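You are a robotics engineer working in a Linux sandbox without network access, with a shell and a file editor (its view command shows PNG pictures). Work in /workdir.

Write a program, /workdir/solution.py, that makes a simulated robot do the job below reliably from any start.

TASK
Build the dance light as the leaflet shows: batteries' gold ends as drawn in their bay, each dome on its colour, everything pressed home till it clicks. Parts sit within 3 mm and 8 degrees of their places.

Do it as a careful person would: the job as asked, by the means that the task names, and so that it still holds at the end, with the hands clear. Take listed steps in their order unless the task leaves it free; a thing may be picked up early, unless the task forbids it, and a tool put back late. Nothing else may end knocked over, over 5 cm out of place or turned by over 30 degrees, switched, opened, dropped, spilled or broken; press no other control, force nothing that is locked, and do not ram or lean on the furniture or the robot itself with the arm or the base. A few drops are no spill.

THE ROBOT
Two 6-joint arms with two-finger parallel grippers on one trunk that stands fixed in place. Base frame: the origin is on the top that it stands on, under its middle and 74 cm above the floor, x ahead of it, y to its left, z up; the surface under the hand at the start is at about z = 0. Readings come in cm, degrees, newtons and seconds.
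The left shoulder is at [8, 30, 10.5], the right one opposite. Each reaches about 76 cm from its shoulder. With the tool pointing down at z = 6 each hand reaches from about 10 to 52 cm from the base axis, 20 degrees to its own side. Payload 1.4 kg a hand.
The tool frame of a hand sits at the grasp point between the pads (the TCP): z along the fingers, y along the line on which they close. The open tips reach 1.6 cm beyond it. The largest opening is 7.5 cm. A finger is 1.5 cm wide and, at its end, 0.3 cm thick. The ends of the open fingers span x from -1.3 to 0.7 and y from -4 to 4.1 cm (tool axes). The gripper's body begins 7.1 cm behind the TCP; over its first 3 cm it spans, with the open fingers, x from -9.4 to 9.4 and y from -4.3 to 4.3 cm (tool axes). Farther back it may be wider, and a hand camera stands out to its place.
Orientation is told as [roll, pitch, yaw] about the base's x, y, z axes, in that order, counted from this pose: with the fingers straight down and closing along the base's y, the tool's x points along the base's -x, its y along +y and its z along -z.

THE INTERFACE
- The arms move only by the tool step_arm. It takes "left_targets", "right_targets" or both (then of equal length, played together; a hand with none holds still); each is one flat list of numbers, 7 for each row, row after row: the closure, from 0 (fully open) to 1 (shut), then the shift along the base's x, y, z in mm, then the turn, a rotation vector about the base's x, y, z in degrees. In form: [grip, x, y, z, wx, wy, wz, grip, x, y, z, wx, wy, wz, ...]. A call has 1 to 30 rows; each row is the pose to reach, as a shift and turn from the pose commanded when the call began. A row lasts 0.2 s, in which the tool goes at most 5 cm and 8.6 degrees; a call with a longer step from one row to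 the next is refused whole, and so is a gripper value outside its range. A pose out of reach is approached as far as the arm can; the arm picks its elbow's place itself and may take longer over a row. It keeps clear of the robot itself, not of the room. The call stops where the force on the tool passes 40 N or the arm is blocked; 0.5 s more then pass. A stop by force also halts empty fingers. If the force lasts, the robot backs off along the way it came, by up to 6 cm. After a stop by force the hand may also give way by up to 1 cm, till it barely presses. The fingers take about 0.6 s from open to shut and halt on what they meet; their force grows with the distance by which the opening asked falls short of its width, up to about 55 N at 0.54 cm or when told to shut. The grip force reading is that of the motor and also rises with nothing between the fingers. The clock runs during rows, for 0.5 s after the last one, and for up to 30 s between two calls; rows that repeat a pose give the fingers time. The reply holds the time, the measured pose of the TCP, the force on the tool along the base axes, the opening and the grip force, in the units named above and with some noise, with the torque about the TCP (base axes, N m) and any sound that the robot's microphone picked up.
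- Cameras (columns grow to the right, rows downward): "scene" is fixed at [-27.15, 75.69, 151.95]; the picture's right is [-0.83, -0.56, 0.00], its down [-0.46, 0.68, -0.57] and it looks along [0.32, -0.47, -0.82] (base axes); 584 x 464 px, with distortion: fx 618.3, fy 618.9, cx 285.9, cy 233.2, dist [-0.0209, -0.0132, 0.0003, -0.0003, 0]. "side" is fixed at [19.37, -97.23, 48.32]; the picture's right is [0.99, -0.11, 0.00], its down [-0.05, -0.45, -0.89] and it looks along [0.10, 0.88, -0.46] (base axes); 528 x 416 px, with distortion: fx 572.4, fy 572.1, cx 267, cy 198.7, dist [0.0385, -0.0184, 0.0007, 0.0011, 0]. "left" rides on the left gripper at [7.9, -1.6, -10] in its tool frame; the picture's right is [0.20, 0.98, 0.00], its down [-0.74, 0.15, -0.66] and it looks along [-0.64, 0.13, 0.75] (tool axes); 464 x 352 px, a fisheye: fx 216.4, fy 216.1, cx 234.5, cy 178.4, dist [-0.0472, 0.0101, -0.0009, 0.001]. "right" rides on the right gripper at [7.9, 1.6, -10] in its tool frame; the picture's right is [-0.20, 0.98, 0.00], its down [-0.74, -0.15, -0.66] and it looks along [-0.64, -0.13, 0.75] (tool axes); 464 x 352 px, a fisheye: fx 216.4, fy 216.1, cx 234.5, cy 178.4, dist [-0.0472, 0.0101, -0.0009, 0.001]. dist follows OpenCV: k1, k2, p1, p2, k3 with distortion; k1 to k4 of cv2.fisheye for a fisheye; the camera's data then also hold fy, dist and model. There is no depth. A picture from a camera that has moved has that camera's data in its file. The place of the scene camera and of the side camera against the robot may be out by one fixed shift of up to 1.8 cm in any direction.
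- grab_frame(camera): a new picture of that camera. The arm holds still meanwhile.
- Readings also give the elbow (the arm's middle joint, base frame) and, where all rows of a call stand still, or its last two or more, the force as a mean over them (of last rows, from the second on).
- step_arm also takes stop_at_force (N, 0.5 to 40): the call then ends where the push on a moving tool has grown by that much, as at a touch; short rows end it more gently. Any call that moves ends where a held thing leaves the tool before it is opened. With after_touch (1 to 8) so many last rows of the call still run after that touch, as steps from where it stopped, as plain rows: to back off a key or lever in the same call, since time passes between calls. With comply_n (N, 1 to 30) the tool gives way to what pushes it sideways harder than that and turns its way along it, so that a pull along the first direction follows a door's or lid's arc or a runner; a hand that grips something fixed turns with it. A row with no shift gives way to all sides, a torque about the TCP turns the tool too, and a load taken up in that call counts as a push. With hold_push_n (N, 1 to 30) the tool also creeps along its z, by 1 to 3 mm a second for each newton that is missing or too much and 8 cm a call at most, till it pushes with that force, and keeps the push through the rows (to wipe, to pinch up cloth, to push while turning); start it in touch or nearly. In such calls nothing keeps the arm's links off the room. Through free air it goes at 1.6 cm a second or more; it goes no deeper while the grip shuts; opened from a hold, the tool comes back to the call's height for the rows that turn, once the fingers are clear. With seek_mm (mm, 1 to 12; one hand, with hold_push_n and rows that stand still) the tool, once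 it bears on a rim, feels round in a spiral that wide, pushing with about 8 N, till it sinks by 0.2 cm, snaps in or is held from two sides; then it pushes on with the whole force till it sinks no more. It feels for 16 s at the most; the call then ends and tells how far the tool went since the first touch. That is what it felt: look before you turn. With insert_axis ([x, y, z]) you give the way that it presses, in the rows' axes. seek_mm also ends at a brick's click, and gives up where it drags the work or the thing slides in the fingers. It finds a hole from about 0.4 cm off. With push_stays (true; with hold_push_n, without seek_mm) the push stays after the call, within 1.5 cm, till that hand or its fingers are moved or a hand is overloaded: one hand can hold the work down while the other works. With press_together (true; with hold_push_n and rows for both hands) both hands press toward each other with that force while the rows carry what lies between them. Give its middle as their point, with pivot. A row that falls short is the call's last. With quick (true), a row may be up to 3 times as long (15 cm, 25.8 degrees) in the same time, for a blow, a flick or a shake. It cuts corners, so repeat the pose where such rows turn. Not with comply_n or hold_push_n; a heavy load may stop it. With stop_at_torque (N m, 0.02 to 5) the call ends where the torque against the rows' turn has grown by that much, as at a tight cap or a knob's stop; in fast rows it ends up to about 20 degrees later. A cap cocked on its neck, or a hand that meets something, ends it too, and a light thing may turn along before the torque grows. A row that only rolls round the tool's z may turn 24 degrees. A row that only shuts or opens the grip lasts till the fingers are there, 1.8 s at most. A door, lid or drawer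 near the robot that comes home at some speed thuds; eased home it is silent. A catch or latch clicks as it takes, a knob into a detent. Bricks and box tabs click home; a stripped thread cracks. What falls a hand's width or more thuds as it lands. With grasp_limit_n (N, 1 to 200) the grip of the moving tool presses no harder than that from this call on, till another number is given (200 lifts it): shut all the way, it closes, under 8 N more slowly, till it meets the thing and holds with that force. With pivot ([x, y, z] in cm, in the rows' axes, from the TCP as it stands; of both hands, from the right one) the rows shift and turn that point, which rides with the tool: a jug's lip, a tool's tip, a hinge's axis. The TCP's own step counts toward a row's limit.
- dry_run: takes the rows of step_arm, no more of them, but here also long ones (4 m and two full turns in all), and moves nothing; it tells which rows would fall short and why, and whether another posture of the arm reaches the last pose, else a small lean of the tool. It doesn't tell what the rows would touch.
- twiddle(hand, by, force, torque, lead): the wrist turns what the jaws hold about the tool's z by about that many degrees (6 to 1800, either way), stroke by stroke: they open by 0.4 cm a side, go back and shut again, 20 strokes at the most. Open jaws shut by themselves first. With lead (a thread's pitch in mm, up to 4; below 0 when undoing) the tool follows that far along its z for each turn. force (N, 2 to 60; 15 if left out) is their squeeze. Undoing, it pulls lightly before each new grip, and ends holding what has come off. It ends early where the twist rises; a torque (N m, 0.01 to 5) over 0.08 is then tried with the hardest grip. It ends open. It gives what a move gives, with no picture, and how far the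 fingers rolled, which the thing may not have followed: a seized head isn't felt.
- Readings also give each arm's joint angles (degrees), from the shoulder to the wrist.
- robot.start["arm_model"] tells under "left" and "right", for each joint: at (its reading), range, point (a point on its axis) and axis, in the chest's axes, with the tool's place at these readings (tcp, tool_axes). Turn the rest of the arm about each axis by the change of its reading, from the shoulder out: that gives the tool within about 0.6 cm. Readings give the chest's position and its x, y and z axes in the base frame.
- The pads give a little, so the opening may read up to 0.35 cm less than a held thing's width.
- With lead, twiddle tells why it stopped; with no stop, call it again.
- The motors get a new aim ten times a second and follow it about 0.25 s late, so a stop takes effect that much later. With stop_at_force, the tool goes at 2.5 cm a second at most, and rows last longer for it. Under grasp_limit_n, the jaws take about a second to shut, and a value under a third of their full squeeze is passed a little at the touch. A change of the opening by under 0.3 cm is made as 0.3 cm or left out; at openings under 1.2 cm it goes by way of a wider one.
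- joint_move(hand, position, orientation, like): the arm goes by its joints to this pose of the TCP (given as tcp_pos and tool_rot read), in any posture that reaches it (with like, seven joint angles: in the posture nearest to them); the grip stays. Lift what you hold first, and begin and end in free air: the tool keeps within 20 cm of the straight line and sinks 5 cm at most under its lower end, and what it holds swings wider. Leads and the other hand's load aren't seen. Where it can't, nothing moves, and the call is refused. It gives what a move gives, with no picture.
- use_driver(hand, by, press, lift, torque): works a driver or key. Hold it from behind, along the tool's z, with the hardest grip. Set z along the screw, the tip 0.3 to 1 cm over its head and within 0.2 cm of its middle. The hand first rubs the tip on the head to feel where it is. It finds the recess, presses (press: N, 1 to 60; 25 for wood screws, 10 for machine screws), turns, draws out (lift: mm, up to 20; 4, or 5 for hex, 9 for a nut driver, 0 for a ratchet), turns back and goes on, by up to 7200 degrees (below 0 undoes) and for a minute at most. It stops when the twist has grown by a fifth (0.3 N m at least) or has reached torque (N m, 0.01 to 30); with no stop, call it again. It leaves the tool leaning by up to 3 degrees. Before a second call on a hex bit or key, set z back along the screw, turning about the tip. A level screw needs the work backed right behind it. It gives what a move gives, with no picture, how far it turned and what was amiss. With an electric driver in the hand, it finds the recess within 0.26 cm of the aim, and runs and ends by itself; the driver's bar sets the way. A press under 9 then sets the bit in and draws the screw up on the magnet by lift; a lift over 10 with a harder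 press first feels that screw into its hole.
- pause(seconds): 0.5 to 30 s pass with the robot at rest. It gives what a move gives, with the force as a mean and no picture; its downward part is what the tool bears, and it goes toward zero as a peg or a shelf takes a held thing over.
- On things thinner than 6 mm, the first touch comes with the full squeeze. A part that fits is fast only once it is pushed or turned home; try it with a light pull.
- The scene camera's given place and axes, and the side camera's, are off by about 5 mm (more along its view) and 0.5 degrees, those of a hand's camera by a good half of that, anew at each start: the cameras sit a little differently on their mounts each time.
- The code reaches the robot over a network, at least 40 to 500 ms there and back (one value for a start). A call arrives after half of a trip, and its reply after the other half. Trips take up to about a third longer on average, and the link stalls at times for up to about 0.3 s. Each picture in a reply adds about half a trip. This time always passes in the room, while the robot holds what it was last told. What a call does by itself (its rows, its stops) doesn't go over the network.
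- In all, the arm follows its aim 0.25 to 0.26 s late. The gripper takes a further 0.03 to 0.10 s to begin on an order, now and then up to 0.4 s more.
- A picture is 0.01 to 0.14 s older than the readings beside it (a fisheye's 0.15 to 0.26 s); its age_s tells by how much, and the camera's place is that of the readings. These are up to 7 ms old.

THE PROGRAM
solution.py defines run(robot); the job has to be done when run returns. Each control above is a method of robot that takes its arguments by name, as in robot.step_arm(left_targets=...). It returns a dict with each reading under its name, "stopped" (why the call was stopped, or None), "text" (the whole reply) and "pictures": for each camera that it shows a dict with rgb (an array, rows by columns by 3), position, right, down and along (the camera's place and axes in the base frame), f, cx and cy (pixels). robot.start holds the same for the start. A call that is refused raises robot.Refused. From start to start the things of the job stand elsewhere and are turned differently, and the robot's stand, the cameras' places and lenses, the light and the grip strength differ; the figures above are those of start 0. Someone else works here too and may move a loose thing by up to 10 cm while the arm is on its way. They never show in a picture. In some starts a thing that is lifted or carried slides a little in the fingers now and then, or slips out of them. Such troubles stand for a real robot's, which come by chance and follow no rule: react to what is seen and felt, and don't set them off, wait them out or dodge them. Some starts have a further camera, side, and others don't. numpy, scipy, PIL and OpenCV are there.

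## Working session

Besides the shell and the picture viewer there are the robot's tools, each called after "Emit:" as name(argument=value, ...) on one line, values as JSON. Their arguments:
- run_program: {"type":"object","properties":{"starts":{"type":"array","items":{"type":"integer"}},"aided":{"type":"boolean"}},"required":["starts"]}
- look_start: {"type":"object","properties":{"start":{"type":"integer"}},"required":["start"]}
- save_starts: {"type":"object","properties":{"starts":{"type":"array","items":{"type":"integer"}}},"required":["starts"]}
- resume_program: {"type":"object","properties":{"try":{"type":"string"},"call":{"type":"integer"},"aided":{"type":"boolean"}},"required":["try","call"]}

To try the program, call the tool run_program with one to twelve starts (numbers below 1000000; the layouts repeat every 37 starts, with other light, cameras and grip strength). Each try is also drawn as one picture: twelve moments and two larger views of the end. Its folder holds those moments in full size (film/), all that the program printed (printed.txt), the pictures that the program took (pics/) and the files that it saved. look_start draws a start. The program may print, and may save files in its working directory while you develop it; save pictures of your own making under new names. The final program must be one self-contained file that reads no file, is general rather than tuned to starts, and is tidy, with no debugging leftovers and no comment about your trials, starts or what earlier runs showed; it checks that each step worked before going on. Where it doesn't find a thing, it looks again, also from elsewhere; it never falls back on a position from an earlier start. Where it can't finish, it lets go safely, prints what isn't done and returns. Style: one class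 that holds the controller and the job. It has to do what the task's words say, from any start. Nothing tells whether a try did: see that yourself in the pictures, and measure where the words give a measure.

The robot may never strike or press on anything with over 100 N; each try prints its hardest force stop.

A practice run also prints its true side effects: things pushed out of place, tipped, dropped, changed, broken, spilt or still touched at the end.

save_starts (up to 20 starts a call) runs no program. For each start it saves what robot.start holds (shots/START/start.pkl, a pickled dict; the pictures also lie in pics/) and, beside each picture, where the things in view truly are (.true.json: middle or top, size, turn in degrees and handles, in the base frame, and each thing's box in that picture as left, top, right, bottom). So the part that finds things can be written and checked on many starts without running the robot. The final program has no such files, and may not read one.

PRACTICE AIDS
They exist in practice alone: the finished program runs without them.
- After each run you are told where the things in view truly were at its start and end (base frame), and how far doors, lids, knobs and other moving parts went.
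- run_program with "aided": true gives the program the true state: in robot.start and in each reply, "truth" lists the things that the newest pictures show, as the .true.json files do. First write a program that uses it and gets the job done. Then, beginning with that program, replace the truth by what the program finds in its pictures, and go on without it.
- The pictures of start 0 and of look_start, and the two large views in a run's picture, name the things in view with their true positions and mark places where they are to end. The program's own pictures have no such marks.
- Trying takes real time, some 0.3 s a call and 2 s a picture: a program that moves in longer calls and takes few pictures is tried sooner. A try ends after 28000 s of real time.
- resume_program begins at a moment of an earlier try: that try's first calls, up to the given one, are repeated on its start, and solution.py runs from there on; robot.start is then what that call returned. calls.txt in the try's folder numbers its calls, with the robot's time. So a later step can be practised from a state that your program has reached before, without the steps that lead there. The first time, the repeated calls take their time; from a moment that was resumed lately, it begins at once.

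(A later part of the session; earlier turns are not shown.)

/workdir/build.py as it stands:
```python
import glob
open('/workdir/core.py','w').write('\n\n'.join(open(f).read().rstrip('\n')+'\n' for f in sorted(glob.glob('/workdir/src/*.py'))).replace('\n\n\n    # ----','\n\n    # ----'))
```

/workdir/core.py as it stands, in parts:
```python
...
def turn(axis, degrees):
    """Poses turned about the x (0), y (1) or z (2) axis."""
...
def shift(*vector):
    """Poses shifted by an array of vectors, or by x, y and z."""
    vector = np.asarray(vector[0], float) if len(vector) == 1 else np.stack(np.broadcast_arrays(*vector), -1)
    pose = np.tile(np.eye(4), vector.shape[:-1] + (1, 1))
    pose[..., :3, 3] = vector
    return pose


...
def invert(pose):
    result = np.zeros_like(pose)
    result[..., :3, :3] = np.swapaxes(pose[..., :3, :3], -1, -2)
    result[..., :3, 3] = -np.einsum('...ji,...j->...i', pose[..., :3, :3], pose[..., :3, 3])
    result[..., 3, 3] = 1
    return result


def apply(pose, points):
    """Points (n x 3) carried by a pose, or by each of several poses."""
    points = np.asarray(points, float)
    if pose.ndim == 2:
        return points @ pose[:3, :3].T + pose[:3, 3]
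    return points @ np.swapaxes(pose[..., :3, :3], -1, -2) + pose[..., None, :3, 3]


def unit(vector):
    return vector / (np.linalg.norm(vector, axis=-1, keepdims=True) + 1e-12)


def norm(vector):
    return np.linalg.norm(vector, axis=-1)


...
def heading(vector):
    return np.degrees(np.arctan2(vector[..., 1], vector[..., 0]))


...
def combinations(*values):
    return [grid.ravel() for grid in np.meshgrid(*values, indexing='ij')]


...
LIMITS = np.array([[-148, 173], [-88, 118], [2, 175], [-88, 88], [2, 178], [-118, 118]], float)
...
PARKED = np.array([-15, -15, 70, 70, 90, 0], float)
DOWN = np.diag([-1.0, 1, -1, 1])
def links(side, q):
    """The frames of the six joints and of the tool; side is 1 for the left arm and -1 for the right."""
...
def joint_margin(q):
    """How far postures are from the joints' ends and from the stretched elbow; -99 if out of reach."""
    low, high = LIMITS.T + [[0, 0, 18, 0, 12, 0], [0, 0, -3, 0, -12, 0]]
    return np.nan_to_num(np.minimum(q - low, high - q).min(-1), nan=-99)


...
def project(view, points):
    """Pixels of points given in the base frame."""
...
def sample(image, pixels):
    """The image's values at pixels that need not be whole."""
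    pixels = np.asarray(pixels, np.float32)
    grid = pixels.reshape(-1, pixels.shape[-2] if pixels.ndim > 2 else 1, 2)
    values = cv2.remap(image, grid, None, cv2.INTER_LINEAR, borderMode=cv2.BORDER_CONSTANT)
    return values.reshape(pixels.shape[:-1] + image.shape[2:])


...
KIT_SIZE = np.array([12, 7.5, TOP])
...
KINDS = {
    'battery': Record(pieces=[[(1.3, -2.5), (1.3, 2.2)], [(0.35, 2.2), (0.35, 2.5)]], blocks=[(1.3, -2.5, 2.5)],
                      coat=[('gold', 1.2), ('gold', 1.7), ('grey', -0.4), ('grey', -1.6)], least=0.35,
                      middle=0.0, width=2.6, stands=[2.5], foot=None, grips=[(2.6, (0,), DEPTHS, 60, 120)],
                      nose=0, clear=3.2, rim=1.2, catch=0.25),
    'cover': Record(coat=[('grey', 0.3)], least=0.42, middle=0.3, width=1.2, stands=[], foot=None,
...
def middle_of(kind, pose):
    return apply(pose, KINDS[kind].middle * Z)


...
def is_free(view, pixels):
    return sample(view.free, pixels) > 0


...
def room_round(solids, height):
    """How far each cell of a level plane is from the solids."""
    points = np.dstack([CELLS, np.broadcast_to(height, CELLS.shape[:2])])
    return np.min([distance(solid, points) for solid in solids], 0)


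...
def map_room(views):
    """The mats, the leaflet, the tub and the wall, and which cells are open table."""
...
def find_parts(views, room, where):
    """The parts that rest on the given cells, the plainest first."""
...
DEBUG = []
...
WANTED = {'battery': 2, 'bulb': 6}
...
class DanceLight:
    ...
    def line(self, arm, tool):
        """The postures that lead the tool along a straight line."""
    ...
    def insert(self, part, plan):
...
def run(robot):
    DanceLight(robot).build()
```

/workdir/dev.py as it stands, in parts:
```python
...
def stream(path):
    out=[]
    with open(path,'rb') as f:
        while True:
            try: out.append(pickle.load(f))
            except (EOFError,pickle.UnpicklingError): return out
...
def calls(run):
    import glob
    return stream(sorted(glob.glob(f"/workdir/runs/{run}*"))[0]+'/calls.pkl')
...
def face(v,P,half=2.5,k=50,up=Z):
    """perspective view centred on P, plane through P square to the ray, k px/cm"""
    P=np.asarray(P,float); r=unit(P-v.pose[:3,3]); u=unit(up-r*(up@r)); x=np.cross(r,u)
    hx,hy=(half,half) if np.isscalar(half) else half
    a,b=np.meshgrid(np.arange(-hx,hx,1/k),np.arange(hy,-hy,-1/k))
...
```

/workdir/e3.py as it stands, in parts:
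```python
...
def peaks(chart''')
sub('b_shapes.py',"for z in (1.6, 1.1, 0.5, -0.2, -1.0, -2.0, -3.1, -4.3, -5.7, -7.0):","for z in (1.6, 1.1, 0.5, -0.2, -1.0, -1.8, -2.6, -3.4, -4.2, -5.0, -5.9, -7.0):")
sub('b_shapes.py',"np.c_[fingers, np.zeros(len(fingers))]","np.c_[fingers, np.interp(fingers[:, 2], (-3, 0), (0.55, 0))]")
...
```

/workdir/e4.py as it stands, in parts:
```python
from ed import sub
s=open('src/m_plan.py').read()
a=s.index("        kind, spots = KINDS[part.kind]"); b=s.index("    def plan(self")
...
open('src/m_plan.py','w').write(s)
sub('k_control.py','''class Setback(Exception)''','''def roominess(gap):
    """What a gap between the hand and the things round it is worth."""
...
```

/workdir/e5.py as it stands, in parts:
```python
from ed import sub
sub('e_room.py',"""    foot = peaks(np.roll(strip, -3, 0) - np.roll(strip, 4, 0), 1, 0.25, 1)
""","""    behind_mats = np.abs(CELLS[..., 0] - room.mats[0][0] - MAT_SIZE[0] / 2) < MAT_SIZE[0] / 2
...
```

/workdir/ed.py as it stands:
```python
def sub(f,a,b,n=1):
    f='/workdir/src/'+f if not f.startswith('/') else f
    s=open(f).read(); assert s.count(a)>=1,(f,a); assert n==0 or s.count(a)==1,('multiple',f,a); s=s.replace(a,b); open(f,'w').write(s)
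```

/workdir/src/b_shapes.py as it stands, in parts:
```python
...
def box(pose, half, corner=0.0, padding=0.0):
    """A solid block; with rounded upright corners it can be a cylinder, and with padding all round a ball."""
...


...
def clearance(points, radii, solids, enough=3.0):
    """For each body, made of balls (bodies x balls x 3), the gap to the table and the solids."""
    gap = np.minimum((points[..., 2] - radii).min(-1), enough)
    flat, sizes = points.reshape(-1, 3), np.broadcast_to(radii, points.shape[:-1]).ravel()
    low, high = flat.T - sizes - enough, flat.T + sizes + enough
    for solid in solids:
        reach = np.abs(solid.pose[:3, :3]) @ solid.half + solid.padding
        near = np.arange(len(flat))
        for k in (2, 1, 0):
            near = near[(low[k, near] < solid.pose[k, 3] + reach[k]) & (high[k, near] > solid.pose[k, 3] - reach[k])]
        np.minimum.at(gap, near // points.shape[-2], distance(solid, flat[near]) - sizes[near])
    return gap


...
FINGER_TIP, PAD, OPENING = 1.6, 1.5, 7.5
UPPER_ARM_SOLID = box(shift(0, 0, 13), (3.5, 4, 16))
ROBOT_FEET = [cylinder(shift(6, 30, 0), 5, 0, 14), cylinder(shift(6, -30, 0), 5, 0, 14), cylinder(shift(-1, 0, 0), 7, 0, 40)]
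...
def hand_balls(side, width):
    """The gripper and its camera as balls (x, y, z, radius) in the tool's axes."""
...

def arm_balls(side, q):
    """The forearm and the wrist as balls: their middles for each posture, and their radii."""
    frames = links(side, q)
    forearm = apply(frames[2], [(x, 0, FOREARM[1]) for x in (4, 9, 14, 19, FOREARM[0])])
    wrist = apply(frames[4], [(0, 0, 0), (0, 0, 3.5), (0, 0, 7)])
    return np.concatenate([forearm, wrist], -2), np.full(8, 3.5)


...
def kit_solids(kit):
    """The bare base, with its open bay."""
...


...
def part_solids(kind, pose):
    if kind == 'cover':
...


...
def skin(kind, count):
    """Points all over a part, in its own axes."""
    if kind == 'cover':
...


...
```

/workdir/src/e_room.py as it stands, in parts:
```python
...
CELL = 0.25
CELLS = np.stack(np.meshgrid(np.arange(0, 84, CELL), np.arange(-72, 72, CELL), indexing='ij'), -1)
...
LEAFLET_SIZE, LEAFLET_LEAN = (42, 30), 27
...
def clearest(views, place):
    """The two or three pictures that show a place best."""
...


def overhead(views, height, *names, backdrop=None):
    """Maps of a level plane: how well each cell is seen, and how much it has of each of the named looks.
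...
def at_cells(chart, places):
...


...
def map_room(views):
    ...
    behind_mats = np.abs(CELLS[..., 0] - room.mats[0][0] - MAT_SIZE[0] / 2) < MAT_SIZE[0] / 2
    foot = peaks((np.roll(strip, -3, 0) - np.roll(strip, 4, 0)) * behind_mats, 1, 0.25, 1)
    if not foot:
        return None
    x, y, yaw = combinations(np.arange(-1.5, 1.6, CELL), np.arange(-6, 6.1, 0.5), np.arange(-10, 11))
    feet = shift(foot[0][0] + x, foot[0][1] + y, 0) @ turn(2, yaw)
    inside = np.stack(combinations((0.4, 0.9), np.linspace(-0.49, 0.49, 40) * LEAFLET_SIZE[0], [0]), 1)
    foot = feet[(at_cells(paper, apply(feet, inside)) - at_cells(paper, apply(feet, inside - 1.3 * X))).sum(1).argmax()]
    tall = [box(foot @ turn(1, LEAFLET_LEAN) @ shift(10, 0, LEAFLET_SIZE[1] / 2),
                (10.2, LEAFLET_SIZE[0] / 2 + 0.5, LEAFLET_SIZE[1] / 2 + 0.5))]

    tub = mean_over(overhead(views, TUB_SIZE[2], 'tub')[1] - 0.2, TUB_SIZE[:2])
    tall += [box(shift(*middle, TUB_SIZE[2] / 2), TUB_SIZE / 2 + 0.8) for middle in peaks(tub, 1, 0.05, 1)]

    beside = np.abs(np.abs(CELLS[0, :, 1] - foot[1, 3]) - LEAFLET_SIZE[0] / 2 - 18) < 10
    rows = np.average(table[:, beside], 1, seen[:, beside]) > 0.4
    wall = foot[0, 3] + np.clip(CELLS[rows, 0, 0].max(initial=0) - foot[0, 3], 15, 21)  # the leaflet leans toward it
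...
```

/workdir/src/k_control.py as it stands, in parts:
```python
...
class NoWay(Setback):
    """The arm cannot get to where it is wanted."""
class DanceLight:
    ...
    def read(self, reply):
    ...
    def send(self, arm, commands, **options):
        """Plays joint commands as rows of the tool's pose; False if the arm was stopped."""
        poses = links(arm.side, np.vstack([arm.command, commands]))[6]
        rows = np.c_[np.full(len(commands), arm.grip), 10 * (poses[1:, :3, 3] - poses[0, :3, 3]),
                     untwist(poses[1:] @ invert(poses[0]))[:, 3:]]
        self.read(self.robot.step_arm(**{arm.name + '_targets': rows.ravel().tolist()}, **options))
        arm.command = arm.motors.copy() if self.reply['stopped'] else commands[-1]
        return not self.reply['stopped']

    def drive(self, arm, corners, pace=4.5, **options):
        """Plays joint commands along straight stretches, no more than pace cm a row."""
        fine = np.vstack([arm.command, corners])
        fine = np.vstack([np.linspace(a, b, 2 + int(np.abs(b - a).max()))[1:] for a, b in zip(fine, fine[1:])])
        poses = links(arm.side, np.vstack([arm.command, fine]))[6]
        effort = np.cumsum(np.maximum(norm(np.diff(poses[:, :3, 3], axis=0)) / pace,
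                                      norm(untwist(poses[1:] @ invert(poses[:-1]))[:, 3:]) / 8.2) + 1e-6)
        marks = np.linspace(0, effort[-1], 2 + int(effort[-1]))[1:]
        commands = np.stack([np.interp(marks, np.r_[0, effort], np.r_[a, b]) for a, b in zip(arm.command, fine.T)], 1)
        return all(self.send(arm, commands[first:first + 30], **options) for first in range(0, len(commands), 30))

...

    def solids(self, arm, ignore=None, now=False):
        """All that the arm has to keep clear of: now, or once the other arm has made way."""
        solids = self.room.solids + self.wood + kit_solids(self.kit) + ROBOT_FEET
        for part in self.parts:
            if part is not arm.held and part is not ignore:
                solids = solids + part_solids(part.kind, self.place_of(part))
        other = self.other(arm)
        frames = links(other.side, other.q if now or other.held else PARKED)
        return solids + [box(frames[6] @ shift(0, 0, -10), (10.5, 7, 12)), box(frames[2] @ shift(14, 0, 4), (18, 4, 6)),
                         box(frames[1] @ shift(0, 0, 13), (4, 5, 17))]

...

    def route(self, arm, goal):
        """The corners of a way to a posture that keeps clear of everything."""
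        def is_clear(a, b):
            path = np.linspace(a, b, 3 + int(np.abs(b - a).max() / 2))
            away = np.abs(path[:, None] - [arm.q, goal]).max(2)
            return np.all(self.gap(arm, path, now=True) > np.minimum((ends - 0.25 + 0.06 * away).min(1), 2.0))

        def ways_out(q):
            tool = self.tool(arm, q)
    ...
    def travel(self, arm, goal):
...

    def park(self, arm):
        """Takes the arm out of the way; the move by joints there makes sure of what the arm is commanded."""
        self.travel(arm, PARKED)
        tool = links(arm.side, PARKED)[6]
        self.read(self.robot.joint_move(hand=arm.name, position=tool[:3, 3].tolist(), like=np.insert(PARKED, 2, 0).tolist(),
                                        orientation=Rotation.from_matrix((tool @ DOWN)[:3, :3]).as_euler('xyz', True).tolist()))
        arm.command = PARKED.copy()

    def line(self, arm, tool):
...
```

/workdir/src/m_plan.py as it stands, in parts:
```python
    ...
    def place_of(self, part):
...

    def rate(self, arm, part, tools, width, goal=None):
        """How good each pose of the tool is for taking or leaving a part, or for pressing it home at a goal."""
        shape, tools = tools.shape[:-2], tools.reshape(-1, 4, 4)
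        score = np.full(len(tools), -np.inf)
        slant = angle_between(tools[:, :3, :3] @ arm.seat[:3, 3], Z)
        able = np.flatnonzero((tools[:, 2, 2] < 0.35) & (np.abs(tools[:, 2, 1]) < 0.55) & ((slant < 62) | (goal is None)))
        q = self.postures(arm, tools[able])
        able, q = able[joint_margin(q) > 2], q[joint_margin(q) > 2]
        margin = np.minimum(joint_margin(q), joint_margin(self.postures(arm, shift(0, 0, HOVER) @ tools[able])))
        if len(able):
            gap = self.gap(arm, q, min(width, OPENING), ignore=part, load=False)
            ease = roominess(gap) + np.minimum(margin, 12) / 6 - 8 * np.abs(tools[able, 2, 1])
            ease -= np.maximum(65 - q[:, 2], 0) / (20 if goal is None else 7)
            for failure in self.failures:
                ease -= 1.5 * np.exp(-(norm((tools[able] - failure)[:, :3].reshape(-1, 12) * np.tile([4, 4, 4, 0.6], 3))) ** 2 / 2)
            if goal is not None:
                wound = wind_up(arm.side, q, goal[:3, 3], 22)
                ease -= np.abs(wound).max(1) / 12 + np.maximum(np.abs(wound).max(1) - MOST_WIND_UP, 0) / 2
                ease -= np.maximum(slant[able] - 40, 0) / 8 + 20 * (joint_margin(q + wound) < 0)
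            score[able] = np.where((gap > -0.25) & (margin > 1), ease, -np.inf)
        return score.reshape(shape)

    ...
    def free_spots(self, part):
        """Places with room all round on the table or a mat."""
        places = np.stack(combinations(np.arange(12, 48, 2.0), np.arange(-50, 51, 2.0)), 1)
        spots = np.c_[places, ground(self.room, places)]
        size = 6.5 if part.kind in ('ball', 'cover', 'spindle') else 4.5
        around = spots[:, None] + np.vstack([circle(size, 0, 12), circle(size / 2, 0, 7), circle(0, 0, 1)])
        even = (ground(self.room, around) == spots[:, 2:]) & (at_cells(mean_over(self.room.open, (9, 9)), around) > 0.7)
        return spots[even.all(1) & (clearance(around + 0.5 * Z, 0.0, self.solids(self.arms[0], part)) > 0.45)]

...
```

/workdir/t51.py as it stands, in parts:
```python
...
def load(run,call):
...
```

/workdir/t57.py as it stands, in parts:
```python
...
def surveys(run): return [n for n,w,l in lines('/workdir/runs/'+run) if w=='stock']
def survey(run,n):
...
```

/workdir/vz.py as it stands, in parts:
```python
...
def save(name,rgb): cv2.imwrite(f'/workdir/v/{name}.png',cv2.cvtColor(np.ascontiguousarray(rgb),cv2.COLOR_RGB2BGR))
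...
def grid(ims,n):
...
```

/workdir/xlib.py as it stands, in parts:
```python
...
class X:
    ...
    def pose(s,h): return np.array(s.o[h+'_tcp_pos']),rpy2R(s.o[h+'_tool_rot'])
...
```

```bash
cd /workdir; python3 - <<'EOF'
from ed import sub
sub('b_shapes.py','''    """For each body, made of balls (bodies x balls x 3), the gap to the table and the solids."""
    gap = np.minimum((points[..., 2] - radii).min(-1), enough)
''','''    """For each body, made of balls (bodies x balls x 3), the gap to the solids, as far as it is not enough anyway."""
    gap = np.full(len(points), enough)
''')
sub('b_shapes.py','''def arm_balls(side, q):''','''def arm_solids(side, q):
    frames = links(side, q)
    return [box(frames[6] @ shift(0, 0, -10), (10.5, 7, 12)), box(frames[2] @ shift(14, 0, 4), (18, 4, 6)),
            box(frames[1] @ UPPER_ARM_SOLID.pose, UPPER_ARM_SOLID.half, UPPER_ARM_SOLID.corner)]


def arm_balls(side, q):''')
s=open('src/k_control.py').read()
a=s.index('    def solids(self'); b=s.index('    def route(')
s=s[:a]+'''    def solids(self, ignore=None):
        """All that stands on the table."""
        loose = [part for part in self.parts if part is not ignore and all(part is not arm.held for arm in self.arms)]
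        return (self.room.solids + self.wood + kit_solids(self.kit)
                + [solid for part in loose for solid in part_solids(part.kind, self.place_of(part))])

    def own_gap(self, arm, q, balls, now=False):
        """How far the hand is from the robot itself: now, or once the other arm has made way."""
        other, frames = self.other(arm), links(arm.side, q)
        solids = ROBOT_FEET + arm_solids(other.side, other.q if now or other.held else PARKED)
        return np.minimum(clearance(apply(frames[6], balls[:, :3]), balls[:, 3], solids),
                          clearance(apply(invert(frames[1]) @ frames[6], balls[:, :3]), balls[:, 3], [UPPER_ARM_SOLID]))

    def gap(self, arm, q, width=None, ignore=None, load=True, now=False):
        """How far the arm, with what it holds, is from everything else at each posture."""
        balls, other = hand_balls(arm.side, arm.width if width is None else width), self.other(arm)
        if load and arm.held:
            rim = apply(arm.held.grasp, skin(arm.held.kind, 8))
            balls = np.vstack([balls, np.c_[rim, np.zeros(len(rim))]])
        middles, radii = arm_balls(arm.side, q + self.state[arm.errors][:6])
        points = np.concatenate([apply(self.tool(arm, q), balls[:, :3]), middles], 1)
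        gaps = [clearance(points, np.r_[balls[:, 3], radii], self.solids(ignore) + [TABLE]), self.own_gap(arm, q, balls, now)]
        if now or other.held:
            gaps.append(clearance(middles, radii, arm_solids(other.side, other.q)))
        return np.min(gaps, 0)

'''+s[b:]
open('src/k_control.py','w').write(s)
sub('b_shapes.py',"UPPER_ARM_SOLID = ","TABLE = box(shift(0, 0, -50), (200, 200, 50))\nUPPER_ARM_SOLID = ")
sub('m_plan.py',"self.solids(self.arms[0], part))","self.solids(part) + ROBOT_FEET)")
sub('m_plan.py','''20 * (joint_margin(q + wound) < 0)
''','''20 * (joint_margin(q + wound) < 0)
                ease += 8 * np.minimum(self.own_gap(arm, q + wound, hand_balls(arm.side, width)), 0)
''')
sub('k_control.py','''        arm.command = arm.motors.copy() if self.reply['stopped'] else commands[-1]
        return not self.reply['stopped']
''','''        arm.command = arm.motors.copy() if self.reply['stopped'] else commands[-1]
        if 'out of reach' in self.reply['text']:
            self.anchor(arm, arm.motors)
            raise NoWay('the %s arm fell short' % arm.name)
        return not self.reply['stopped']

    def anchor(self, arm, q):
        """Makes sure of what the arm is commanded, by a move by joints to a posture that it all but has."""
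        tool, arm.command = links(arm.side, q)[6], q.copy()
        self.read(self.robot.joint_move(hand=arm.name, position=tool[:3, 3].tolist(), like=np.insert(q, 2, 0).tolist(),
                                        orientation=Rotation.from_matrix((tool @ DOWN)[:3, :3]).as_euler('xyz', True).tolist()))
''')
sub('k_control.py','''        """Takes the arm out of the way; the move by joints there makes sure of what the arm is commanded."""
        self.travel(arm, PARKED)
        tool = links(arm.side, PARKED)[6]
        self.read(self.robot.joint_move(hand=arm.name, position=tool[:3, 3].tolist(), like=np.insert(PARKED, 2, 0).tolist(),
                                        orientation=Rotation.from_matrix((tool @ DOWN)[:3, :3]).as_euler('xyz', True).tolist()))
        arm.command = PARKED.copy()
''','''        self.travel(arm, PARKED)
        self.anchor(arm, PARKED)
''')
sub('k_control.py',"commands[first:first + 30], **options) for first in range(0, len(commands), 30))","commands[first:first + 20], **options) for first in range(0, len(commands), 20))")
EOF
python3 build.py; python3 t66.py 2>&1| cut -c1-250 | head -5
python3 - <<'EOF'
import sys,glob,collections,re; sys.path.insert(0,'/workdir')
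from dev import *
C=collections.Counter()
for r in sorted(glob.glob('/workdir/runs/031*')):
  for n,name,k,o in stream(r+'/calls.pkl'):
    for a,b in o.items():
        if 'reach' in a: 
            m=re.search(r': ([^;]*); short by ([\d.]+) cm and ([\d.]+)',b); C[m.group(1) if m else b]+=1
            if m and 'meet' not in m.group(1): print(r[-10:],n,b[:150],np.array(o[a.split()[0]+'_joint angles']).round(),len(k[a.split()[0]+'_targets'])//7,o[a.split()[0]+'_ft_force'][2])
print(C)
EOF
```

```text
bulb 2.588236054 1.0153079220000003 0.03808751499999996 5.185521473958427 True
dome 1.3951336309999993 0.23443018100000046 0.03684500899999943 10.82947259087033 True
knob 2.2932000000253083e-05 5.228841369 0.03618468099999994 4.615386437392585 False
Sun Dec 27 21:36:14 2026    /tmp/p

31_start11 319 row 3 (row 3: joint 4 at its end (1 is at the shoulder); short by 1.8 cm and 8.0 degrees) [ -4.  14.   0. 106.  88. 126. -51.] 3 -0.5
31_start13 919 row 2 (row 2: joint 4 at its end (1 is at the shoulder); short by 0.8 cm and 1.0 degrees) [  71.   46.    0.   45.   84.   50. -103.] 2 -1.0
31_start13 992 row 2 (row 2: joint 4, 6 at its end (1 is at the shoulder); short by 1.0 cm and 1.0 degrees) [  21.   11.    0.   92.   86.   76. -116.] 2 -0.9
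31_start26 1887 row 1 (row 1: joint 4 at its end (1 is at the shoulder); short by 0.9 cm and 1.0 degrees) [ 77.  54.   0.  20.  88. 140.  75.] 6 -0.1
31_start26 1888 row 12 (row 12: joint 4 at its end (1 is at the shoulder); short by 2.1 cm and 3.0 degrees) [ 50. -30.   0.  69.  89. 125.  43.] 12 1.6
31_start27 1016 row 5 (row 5: joint 4 at its end (1 is at the shoulder); short by 0.5 cm and 0.0 degrees) [-101.  -38.    0.  126.   87.   61.  -70.] 19 -1.2
031_start3 999 row 18 (row 18: joint 4 at its end (1 is at the shoulder); short by 0.6 cm and 0.0 degrees) [ 84. -31.   0. 124.  87.  86. -74.] 19 -2.2
031_start3 1000 row 1 (row 1: joint 4 at its end (1 is at the shoulder); short by 0.9 cm and 0.0 degrees) [ 84. -31.   0. 123.  88.  86. -74.] 8 -1.4
31_start34 533 row 5 (row 5: joint 6 at its end (1 is at the shoulder); short by 0.4 cm and 1.0 degrees) [  84.  -17.    0.  151.   17.  140. -118.] 30 0.0
31_start34 535 row 8 (row 8: joint 6 at its end (1 is at the shoulder); short by 0.4 cm and 1.0 degrees) [  85.  -17.    0.  151.   13.  145. -118.] 30 0.0
31_start34 537 row 28 (row 28: joint 6 at its end (1 is at the shoulder); short by 0.4 cm and 1.0 degrees) [  87.  -16.    0.  152.    8.  149. -118.] 30 -1.0
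31_start34 538 row 7 (row 7: joint 6 at its end (1 is at the shoulder); short by 0.4 cm and 1.0 degrees) [  88.  -15.    0.  152.    5.  152. -118.] 30 -0.1
31_start34 540 row 15 (row 15: joint 6 at its end (1 is at the shoulder); short by 0.3 cm and 1.0 degrees) [  88.  -14.    0.  152.    6.  151. -118.] 30 0.6
31_start34 541 row 5 (row 5: joint 6 at its end (1 is at the shoulder); short by 0.3 cm and 1.0 degrees) [  89.  -13.    0.  152.    4.  152. -118.] 30 0.2
31_start34 841 row 12 (row 12: joint 4 at its end (1 is at the shoulder); short by 0.4 cm and 4.0 degrees) [65. 41.  0. 56. 87. 80.  8.] 19 -0.2
31_start34 847 row 4 (row 4: joint 6 at its end (1 is at the shoulder); short by 0.6 cm and 4.0 degrees) [  48.   15.    0.   88.   50.   54. -117.] 8 -0.3
031_start4 882 row 16 (row 16: joint 4 at its end (1 is at the shoulder); short by 0.5 cm and 0.0 degrees) [-97. -15.   0. 132.  87.  62.  48.] 17 -1.2
031_start4 883 row 1 (row 1: joint 4 at its end (1 is at the shoulder); short by 0.9 cm and 0.0 degrees) [-97. -15.   0. 132.  87.  62.  48.] 7 -1.6
031_start6 373 row 5 (row 5: joint 4 at its end (1 is at the shoulder); short by 1.1 cm and 1.0 degrees) [ 96. -29.   0. 131.  87. 132. 100.] 5 0.2
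031_start6 395 row 4 (row 4: joint 4 at its end (1 is at the shoulder); short by 0.8 cm and 0.0 degrees) [100. -30.   0. 134.  87. 133. 105.] 5 -0.6
Counter({"the arm would meet the robot's body": 39, 'joint 4 at its end (1 is at the shoulder)': 12, 'joint 6 at its end (1 is at the shoulder)': 7, 'joint 4, 6 at its end (1 is at the shoulder)': 1})
```

```bash
cd /workdir; python3 - <<'EOF'
from ed import sub
sub('k_control.py','''        poses = links(arm.side, np.vstack([arm.command, commands]))[6]
        rows =''','''        commands = np.clip(commands, *(LIMITS + [1.5, -1.5]).T)
        poses = links(arm.side, np.vstack([arm.command, commands]))[6]
        rows =''')
EOF
python3 build.py; cat t51.py; for a in "26 436" "26 690" "26 1184" "27 982" "27 1388" "27 1737" "14 476"; do set -- $a; echo "== $a"; grep -B4 -m1 "^\[$2 .*no clear" runs/031_start$1/log.txt | cut -c1-210; done
```

```text
"""nearest solids at a call: t51.py RUN call arm"""
from dev import *
import glob,sys
def load(run,call):
    path=glob.glob(f'/workdir/runs/{run}')[0]
    n=max(int(f.split('snap')[1][:-4]) for f in glob.glob(path+'/snap*.pkl') if int(f.split('snap')[1][:-4])<=call)
    d=DanceLight.__new__(DanceLight); vars(d).update(pickle.load(open(f'{path}/snap{n}.pkl','rb')))
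    V=[v for v in stream(path+'/views.pkl') if v['call']<=call]; d.state=V[-1]['state']
    for c in stream(path+'/calls.pkl'):
        if c[0]<=call and 'time' in c[3]: last=c
    d.read(last[3]); return d,V[-1],last
if __name__=='__main__':
  for a in sys.argv[1:]:
    run,call,side=a.split(':')
    d,v,c=load('031_start'+run,int(call)); arm=d.arms[side=='r']
    B=hand_balls(arm.side,arm.width); P=apply(d.tool(arm),B[:,:3]); p,r=arm_balls(arm.side,arm.q); B=np.vstack([B,np.c_[p*0,r]]); P=np.vstack([P,p])
    names=['room']*len(d.room.solids)+['wood']*len(d.wood)+['kit']*12+['feet']*3
    S=d.room.solids+d.wood+kit_solids(d.kit)+ROBOT_FEET
    for part in d.parts:
        s=part_solids(part.kind,d.place_of(part)); S=S+s; names+=[part.kind+'B'*part.built]*len(s)
    R=sorted([((distance(s,P)-B[:,3]).min(),n,(distance(s,P)-B[:,3]).argmin(),k) for k,(s,n) in enumerate(zip(S,names))])
    print(a,arm.q,'table',(P[:,2]-B[:,3]).min(), repr(c[3]['text'][:100]))
    for g,n,i,k in R[:3]: print('   %.2f'%g,n,S[k].pose[:3,3],'ball',B[i],'kit',apply(invert(d.kit),P[i]))
== 26 436
[431 890s] stock knob:1.0@42,-28 bulb:0.99@25,28 red:0.91@32,-29 yellow:0.89@27,-13 bulb:0.88@30,26 blue:0.86@38,-23 purple:0.83@12,-26 green:0.83@18,-13 bulb:0.77@29,40 bulb:0.68@35,41 orange:0.67@13,-13 bulb:
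[431 890s] ===== cover None [-8.15  0.    3.6 ] [20.65 46.47 -0.06]
[435 921s] inspect 2 [0.32 0.   0.33] [0.   0.07 1.  ] 0.7 0.7
[435 921s] plan left True 6.94 1.2 [ 0.17 -0.07 -0.98] [-0.01  0.17 -0.98] [ 54.66  20.37  96.58  66.11  97.34 -30.88]
[436 927s] Setback: no clear way for the left arm
== 26 690
[681 1482s] inspect 2 [ 0.45 -0.1  -0.09] [-0.86  0.51  0.  ] 0.98 0.7
[681 1482s] plan left True 0.08 1.4 [ 0.49 -0.29 -0.82] [ 0.75 -0.33 -0.57] [130.08   2.25 144.49  49.44 145.05 -62.39]
[684 1491s] hover [ 0.03 -0.12  0.05] 0.86 -0.08
[688 1497s] shut 1.25 [-0.01  0.08  1.27]
[690 1500s] Setback: no clear way for the left arm
== 26 1184
[1173 2460s] inspect 2 [0.02 0.02 0.  ] [-0.51 -0.86  0.  ] 0.89 0.58
[1173 2460s] plan left True 1.06 1.4 [ 0.29  0.49 -0.82] [ 0.75 -0.33 -0.57] [130.37   1.51 144.41  49.57 144.3  -62.51]
[1177 2474s] hover [ 0.05  0.03 -0.02] 0.7 0.09
[1182 2482s] shut 1.25 [0.05 0.1  1.32]
[1184 2484s] Setback: no clear way for the left arm
== 27 982
[973 1853s] inspect 2 [-0.3  -0.19  0.22] [-0.87  0.5  -0.  ] 0.92 0.53
[973 1853s] plan left True 4.91 1.4 [ 0.43 -0.25 -0.87] [ 0.79 -0.35 -0.5 ] [123.28  -2.65 155.41  49.24 147.64 -70.32]
[977 1864s] hover [0.29 0.09 0.2 ] 0.89 0.11
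[980 1869s] shut 1.25 [-0.08  0.03  1.22]
[982 1872s] Setback: no clear way for the left arm
== 27 1388
[1379 2758s] inspect 2 [-0.29 -0.01 -0.03] [0.55 0.84 0.  ] 0.95 0.45
[1379 2758s] plan left True 0.76 1.4 [-0.27 -0.42 -0.87] [ 0.79 -0.35 -0.5 ] [123.33  -2.2  155.2   48.86 147.65 -70.54]
[1383 2765s] hover [ 0.18 -0.03 -0.09] 0.78 0.15
[1386 2770s] shut 1.25 [-0.06 -0.03  1.24]
[1388 2773s] Setback: no clear way for the left arm
== 27 1737
[1727 3444s] inspect 2 [ 0.   -0.1   0.01] [-0.54 -0.84  0.  ] 0.8 0.47
[1727 3444s] plan left True 1.3 1.4 [ 0.38  0.59 -0.71] [ 0.57 -0.42 -0.71] [ 115.32  -33.27  160.69   47.3   133.31 -104.28]
[1731 3457s] hover [-0.04  0.1   0.01] 0.56 0.03
[1735 3463s] shut 1.25 [-0.06  0.02  1.25]
[1737 3466s] Setback: no clear way for the left arm
== 14 476
[466 897s] peck [-0.32  0.04 -0.7 ] [-0.16  0.04 -0.25] 5.1 0.0 0.0
[469 904s] peck [ 0.16 -0.2  -0.7 ] [-0.18 -0.15 -0.3 ] 6.1 0.0 0.0
[474 914s] peck [ 0.16 -0.2  -0.7 ] [-0.05 -0.06 -0.3 ] 4.9 0.0 0.0
[475 917s] Setback: the bulb did not click home
[476 918s] Setback: no clear way for the left arm
```

```bash
cd /workdir; cat > t67.py <<'EOF'
"""all first surveys: room + parts vs truth"""
from t57 import *
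import json,re
def truth(s):
    T={}
    for f in glob.glob(f'shots/{s%37}/pics/*.true.json'):
        for t in json.load(open(f))['things']: T[(t['name'],tuple(np.round(t['centre'],1)))]=t
    return list(T.values())
def kind_of(n): return 'base' if 'base' in n else 'cover' if 'cover' in n else 'battery' if 'battery' in n else 'bulb' if 'bulb' in n else 'dome' if 'dome' in n else 'knob' if 'wheel' in n else 'ball' if 'ball' in n else n
def check(run,k=0,pic=False):
    s=int(run.split('start')[1]); n=surveys(run)[k]; W,d,kit=survey(run,n); DEBUG.clear()
    t=time.process_time(); room=map_room(W) or d.room; F=find_parts(W,room,room_round([box(kit,KIT_SIZE)],1)>0)
    got=[]
    for p in F:
        if sum((g.kind,g.colour)==(p.kind,p.colour) for g in got)<WANTED.get(p.kind,1): got.append(p)
    miss=[k for k in('battery','cover','bulb','dome','knob','spindle','ball') if sum(g.kind==k for g in got)<{'dome':6}.get(k,WANTED.get(k,1))]
    T=truth(s); wrong=[]
    for t_ in T:
        kd=kind_of(t_['name'])
        if kd in KINDS and not any(g.kind==kd and norm(middle_of(kd,g.pose)[:2]-t_['centre'][:2])<2.6 for g in got): wrong.append((t_['name'],np.round(t_['centre'],1).tolist(),round(t_['tilt'])))
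    leaf=room.solids[2].pose@shift(-10,0,-15); 
    print(run[4:],len(W),'%.0fs'%(time.process_time()-t),'leaf',leaf[:2,3]-room.mats[0]*[1,0]-[0,np.mean(room.mats,0)[1]],'%.0f'%heading(leaf[:3,1]),'tub',room.solids[3].pose[:2,3]-np.mean(room.mats,0),'MISS',miss,wrong,
          ' '.join(f'{g.kind}:{g.fit:.2f}@{g.pose[0,3]:.0f},{g.pose[1,3]:.0f}' for g in got if g.kind in('ball','spindle','knob') or g.fit<.6),flush=True)
    return W,d,room,got,kit
if __name__=='__main__':
    for r in sorted(sum([glob.glob('runs/'+g) for g in sys.argv[1:]],[]),key=lambda r:int(r.split('start')[1])): check(r[5:])
EOF
export OMP_NUM_THREADS=1 OPENBLAS_NUM_THREADS=1; (python3 t67.py '031_start?' '031_start1[01]' > /tmp/o1 2>&1 &  python3 t67.py '031_start1[2-9]' '031_start[23]?' > /tmp/o2 2>&1; wait); cat /tmp/o1 /tmp/o2
```

```text
start3 15 19s leaf [18.25 -6.  ] 91 tub [ 8. 52.] MISS ['cover'] [('battery cover', [28.0, 46.0, 1.7], 0)] ball:0.84@44,-9 knob:0.82@47,-26 battery:0.56@25,38 spindle:0.53@38,-14
start4 14 18s leaf [17.  4.] 90 tub [ 7.75 53.5 ] MISS ['cover', 'spindle'] [('battery cover', [27.3, 29.4, 1.7], 0)] ball:0.85@44,-29 knob:0.76@45,-36 bulb:0.59@45,33 battery:0.53@21,18
start6 14 18s leaf [16.75 -3.38] 92 tub [ 7.5  51.62] MISS [] [] knob:0.97@43,-23 ball:0.80@40,-14 spindle:0.63@34,-19
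start9 14 19s leaf [19.    3.38] 89 tub [ 8.62 52.88] MISS [] [('battery', [25.5, 33.2, 2.1], 8)] knob:1.00@41,-23 ball:0.79@45,-14 battery:0.57@46,-25 battery:0.54@26,27 spindle:0.41@38,-19
start10 15 20s leaf [17.75  2.38] 90 tub [ 8.5  54.12] MISS [] [] knob:1.02@41,-44 spindle:0.67@37,-34 battery:0.52@25,12 battery:0.50@25,18 ball:0.40@48,-43
start11 16 20s leaf [18.    0.25] 90 tub [ 7.38 52.  ] MISS ['bulb'] [('led bulb', [40.6, 49.0, 0.7], 90)] knob:0.98@28,-12 spindle:0.72@33,-19 battery:0.57@20,33 ball:0.32@40,-18
start12 16 20s leaf [18.   -1.88] 88 tub [ 7.62 52.62] MISS ['knob'] [('led bulb', [42.6, 24.0, 1.5], 90)] ball:0.76@43,-19 spindle:0.68@37,-24 battery:0.50@24,28 battery:0.39@27,23
start13 14 17s leaf [18.25 -0.38] 89 tub [ 7.75 53.12] MISS ['cover'] [('battery cover', [26.8, 38.2, 1.7], 0)] knob:0.99@31,-23 battery:0.55@25,22 battery:0.53@26,27 ball:0.50@48,-26 spindle:0.47@38,-24
start14 15 23s leaf [18.25 -2.75] 90 tub [ 8.38 53.5 ] MISS ['ball'] [] knob:1.02@46,-33 spindle:0.67@37,-34 battery:0.54@25,13 battery:0.53@25,18
start26 14 18s leaf [17.75  5.5 ] 89 tub [ 8.12 54.  ] MISS ['battery', 'bulb'] [('battery', [20.5, 33.2, 2.1], 8), ('led bulb', [30.1, 40.3, 1.5], 90)] knob:0.87@42,-28 spindle:0.61@32,-19 bulb:0.46@37,23 bulb:0.45@44,43 bulb:0.43@25,28 battery:0.36@20,28 ball:0.31@46,-12
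start27 14 18s leaf [17.    1.25] 90 tub [ 9.75 54.25] MISS ['battery'] [('battery', [22.0, 48.9, 1.3], 0)] knob:1.01@32,-23 spindle:0.64@33,-19 battery:0.56@22,33 ball:0.48@46,-14
start34 14 20s leaf [17.75  0.  ] 90 tub [ 6.75 49.75] MISS ['knob'] [] spindle:0.49@39,-14 ball:0.39@45,-5
```

```bash
cd /workdir; cat > t68.py <<'EOF'
from t57 import *
ims=[]
for s in (3,4,14,26,27,34):
    run=f'031_start{s}'; W,d,kit=survey(run,surveys(run)[0]); room=map_room(W)
    P=room.solids[2].pose@shift(-10,0,-15)   # foot, leaning
    y,z=np.meshgrid(np.arange(32,-32,-.125),np.arange(32,-2,-.125)); pts=apply(P,np.stack([0*y,y,z],-1))
    tot=0;w=1e-6
    for v in W:
        px=project(v,pts); k=is_free(v,px)*(np.maximum(-unit(v.pose[:3,3]-pts)@P[:3,0],0)/norm(v.pose[:3,3]-pts)*30)**3
        tot=tot+k[...,None]*sample(v.rgb,px); w=w+k
    im=np.uint8(np.clip(tot/w[...,None],0,255)).copy()
    for yy in(21,-21): cv2.line(im,(int((32-yy)*8),0),(int((32-yy)*8),300),(255,0,255),1)
    cv2.line(im,(0,256),(512,256),(255,0,255),1); ims.append(vz.lab(im,s))
vz.save('a',vz.grid(ims,3))
EOF
python3 t68.py
```

```text
(no output)
```

View /workdir/v/a.png

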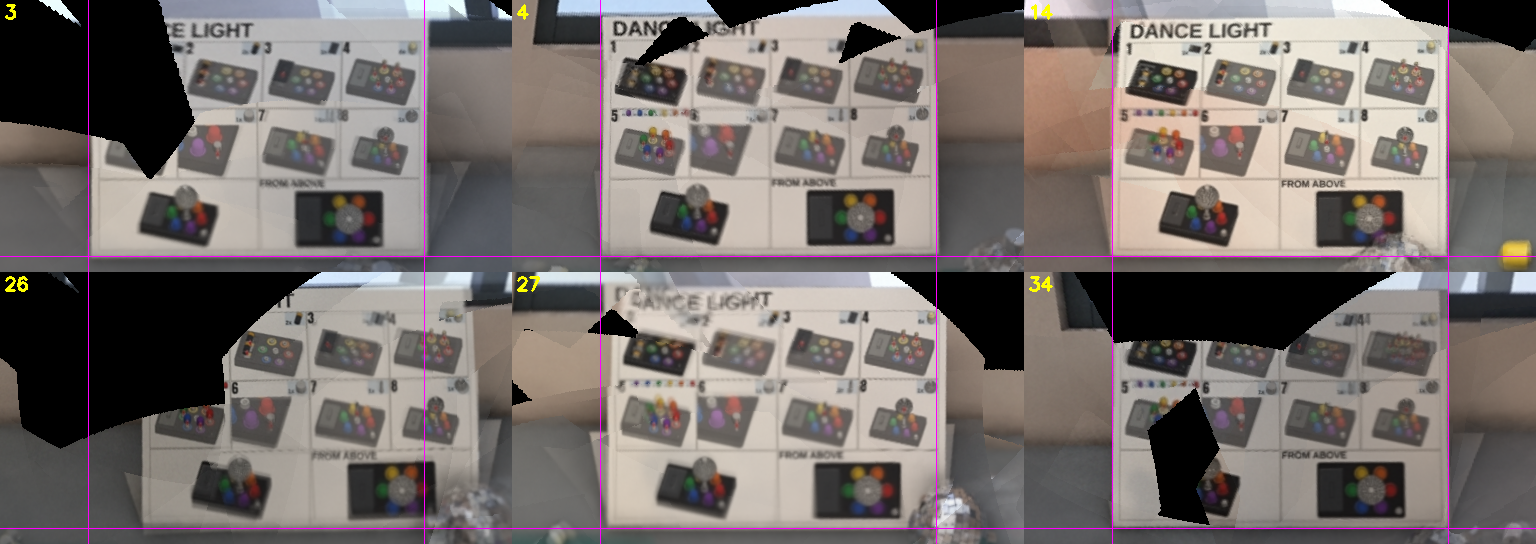

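```bash
cd /workdir; python3 - <<'EOF'
from ed import sub
sub('e_room.py','''    tall = [box(foot @ turn(1, LEAFLET_LEAN)''','''    behind = (CELLS - foot[:2, 3]) @ foot[:2, 0]
    paper = overhead(views, np.clip(behind / np.tan(np.radians(LEAFLET_LEAN)), 0, 20), 'paper')[1]
    feet = foot @ shift(0, np.arange(-10, 10.1, CELL), 0)
    margins = np.stack(combinations(np.arange(0.5, 6, 0.5), (-1, 1), [0]), 1)
    inner, outer = (at_cells(paper, apply(feet, margins * [1, LEAFLET_SIZE[0] / 2 + out, 1])) for out in (-0.6, 0.6))
    foot = feet[((inner - outer).mean(1) + at_cells(paper, apply(feet, inside)).mean(1)).argmax()]
    tall = [box(foot @ turn(1, LEAFLET_LEAN)''')
EOF
python3 build.py; python3 t68.py; cp v/a.png v/b.png
cat > t69.py <<'EOF'
from t67 import *
ims=[]
for a in sys.argv[2:]:
    s,x,y=map(float,a.split(':')); run=f'{sys.argv[1]}_start{int(s)}'; W,d,room,got,kit=check(run); p=np.array([x,y])
    for e in DEBUG:
        if norm(e[2]-p)<5: print('   ',*e)
    near=clearest(W,p); print('   open',at_cells(room.open,p))
    ims+=[vz.lab(face(v,np.r_[p,1.5],7,16,X),a) for v in (near+near)[:2]]
vz.save('a',vz.grid(ims,6))
EOF
export OMP_NUM_THREADS=1 OPENBLAS_NUM_THREADS=1; python3 t69.py 031 3:28:46 4:27.3:29.4 13:26.8:38.2 9:25.5:33.2 26:20.5:33.2 27:22:48.9 11:40.6:49 12:42.6:24 14:48:-19 | cut -c1-190
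```

```text
start3 15 23s leaf [18.25 -6.25] 91 tub [ 8. 52.] MISS ['cover'] [('battery cover', [28.0, 46.0, 1.7], 0)] ball:0.84@44,-9 knob:0.82@47,-26 battery:0.56@25,38 spindle:0.53@38,-14
    ['spindle'] None [26.5 46. ] 0.74 [0.27] [25.8  45.93  1.61] [ 1.    0.01 -0.07]
    ['spindle'] None [28.25 46.  ] 0.74 [0.33] [29.15 45.74  1.49] [-1.    0.07 -0.06]
    ['spindle'] None [27.5 44.5] 0.57 [0.34] [27.48 43.62  1.53] [ 1.   -0.   -0.06]
    ['spindle'] None [29.75 46.5 ] 0.56 [0.26] [29.03 45.99  1.45] [-1.   -0.02 -0.06]
   open 1.0
start4 14 20s leaf [17.  4.] 90 tub [ 7.75 53.5 ] MISS ['cover', 'spindle'] [('battery cover', [27.3, 29.4, 1.7], 0)] ball:0.85@44,-29 knob:0.76@45,-36 bulb:0.59@45,33 battery:0.53@21,18
    ['spindle'] None [26.75 29.  ] 0.83 [0.34] [27.54 28.46  0.71] [-0.9   0.42 -0.05]
    ['spindle'] None [25. 29.] 0.75 [0.34] [24.51 29.71  0.69] [ 0.91 -0.42 -0.05]
   open 1.0
start13 14 20s leaf [18.25 -0.13] 89 tub [ 7.75 53.12] MISS ['cover'] [('battery cover', [26.8, 38.2, 1.7], 0)] knob:0.99@31,-23 battery:0.55@25,22 battery:0.53@26,27 ball:0.50@48,-26 spindl
    ['spindle'] None [27.25 36.5 ] 0.78 [0.21] [28.04 35.94  1.52] [-0.45  0.89 -0.06]
    ['spindle'] None [26.75 38.  ] 0.74 [0.15] [26.82 37.88  0.76] [-0.49  0.87 -0.06]
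    ['spindle'] None [27.75 35.  ] 0.6 [0.16] [28.03 35.98  1.52] [-0.44  0.9  -0.06]
   open 1.0
start9 14 25s leaf [19.    3.62] 89 tub [ 8.62 52.88] MISS [] [('battery', [25.5, 33.2, 2.1], 8)] knob:1.00@41,-23 ball:0.79@45,-14 battery:0.57@46,-25 battery:0.54@26,27 spindle:0.41@38,-19
    ['dome'] yellow [27.5  32.75] 0.64 [0.22] [28.14 32.52  2.27] [0. 0. 1.]
    ['battery'] None [27.5  32.75] 0.94 [0.53] [26.23 32.88  2.13] [ 1.   -0.02 -0.  ]
   open 1.0
start26 14 26s leaf [17.64 -1.  ] 89 tub [ 8.12 54.  ] MISS ['battery', 'bulb'] [('battery', [20.5, 33.2, 2.1], 8), ('led bulb', [30.1, 40.3, 1.5], 90)] knob:0.87@42,-28 spindle:0.61@32,-19 
    ['dome'] yellow [21.   33.25] 0.48 [-0.13] [21.02 32.36  2.14] [-0.93 -0.38 -0.  ]
    ['battery'] None [20.75 33.  ] 0.66 [0.15] [18.9  32.17  2.06] [ 1.   -0.   -0.01]
    ['spindle'] None [18.25 33.  ] 0.76 [0.34] [18.61 33.03  1.59] [ 1.   -0.01 -0.06]
    ['spindle'] None [19.75 33.75] 0.57 [0.37] [19.8  32.99  1.53] [-1.   -0.02 -0.06]
    ['spindle'] None [21.   32.75] 0.5 [0.37] [19.8  32.98  1.53] [-1.   -0.02 -0.06]
   open 1.0
start27 14 29s leaf [17.    0.25] 90 tub [ 9.75 54.25] MISS ['battery'] [('battery', [22.0, 48.9, 1.3], 0)] knob:1.01@32,-23 spindle:0.64@33,-19 battery:0.56@22,33 ball:0.48@46,-14
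    ['battery'] None [23.75 50.5 ] 0.64 [0.26] [23.12 48.87  1.2 ] [ 0.53  0.85 -0.  ]
    ['spindle'] None [23.5 46.5] 0.51 [0.33] [22.64 47.54  3.78] [0. 0. 1.]
   open 1.0
start11 16 28s leaf [18.    0.25] 90 tub [ 7.38 52.  ] MISS ['bulb'] [('led bulb', [40.6, 49.0, 0.7], 90)] knob:0.98@28,-12 spindle:0.72@33,-19 battery:0.57@20,33 ball:0.32@40,-18
    ['bulb', 'knob'] None [44.25 47.  ] 0.95 [0.64, 0.39] [44.08 46.86  1.28] [0.77 0.64 0.  ]
   open 0.0
start12 16 21s leaf [17.99 -2.12] 88 tub [ 7.62 52.62] MISS ['knob'] [('led bulb', [42.6, 24.0, 1.5], 90)] ball:0.76@43,-19 spindle:0.68@37,-24 battery:0.50@24,28 battery:0.39@27,23
    ['battery'] None [38.25 24.  ] 0.25 [-0.03] [39.15 23.52  2.04] [-1.    0.04  0.01]
    ['bulb', 'knob'] None [41.5  23.75] 0.97 [0.7, 0.46] [41.56 23.53  1.67] [ 0.2  -0.98  0.  ]
   open 1.0
start14 15 22s leaf [18.25 -2.5 ] 90 tub [ 8.38 53.5 ] MISS ['ball'] [] knob:1.02@46,-33 spindle:0.67@37,-34 battery:0.54@25,13 battery:0.53@25,18
    ['ball'] None [ 50.  -22.5] 0.7 [0.21] [ 47.68 -23.98   3.68] [ 0.75 -0.45 -0.48]
    ['bulb', 'knob'] None [ 50.5  -23.25] 0.88 [0.19, 0.5] [ 50.04 -23.16   1.76] [-0.98 -0.19 -0.  ]
    ['bulb', 'knob'] None [ 51.25 -21.5 ] 0.61 [-0.29, 0.05] [ 52.06 -21.93   1.02] [-0.54 -0.84  0.  ]
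    ['spindle'] None [ 46.5  -21.75] 0.57 [0.23] [ 45.18 -20.75   1.56] [-0.86 -0.51 -0.06]
   open 1.0
```

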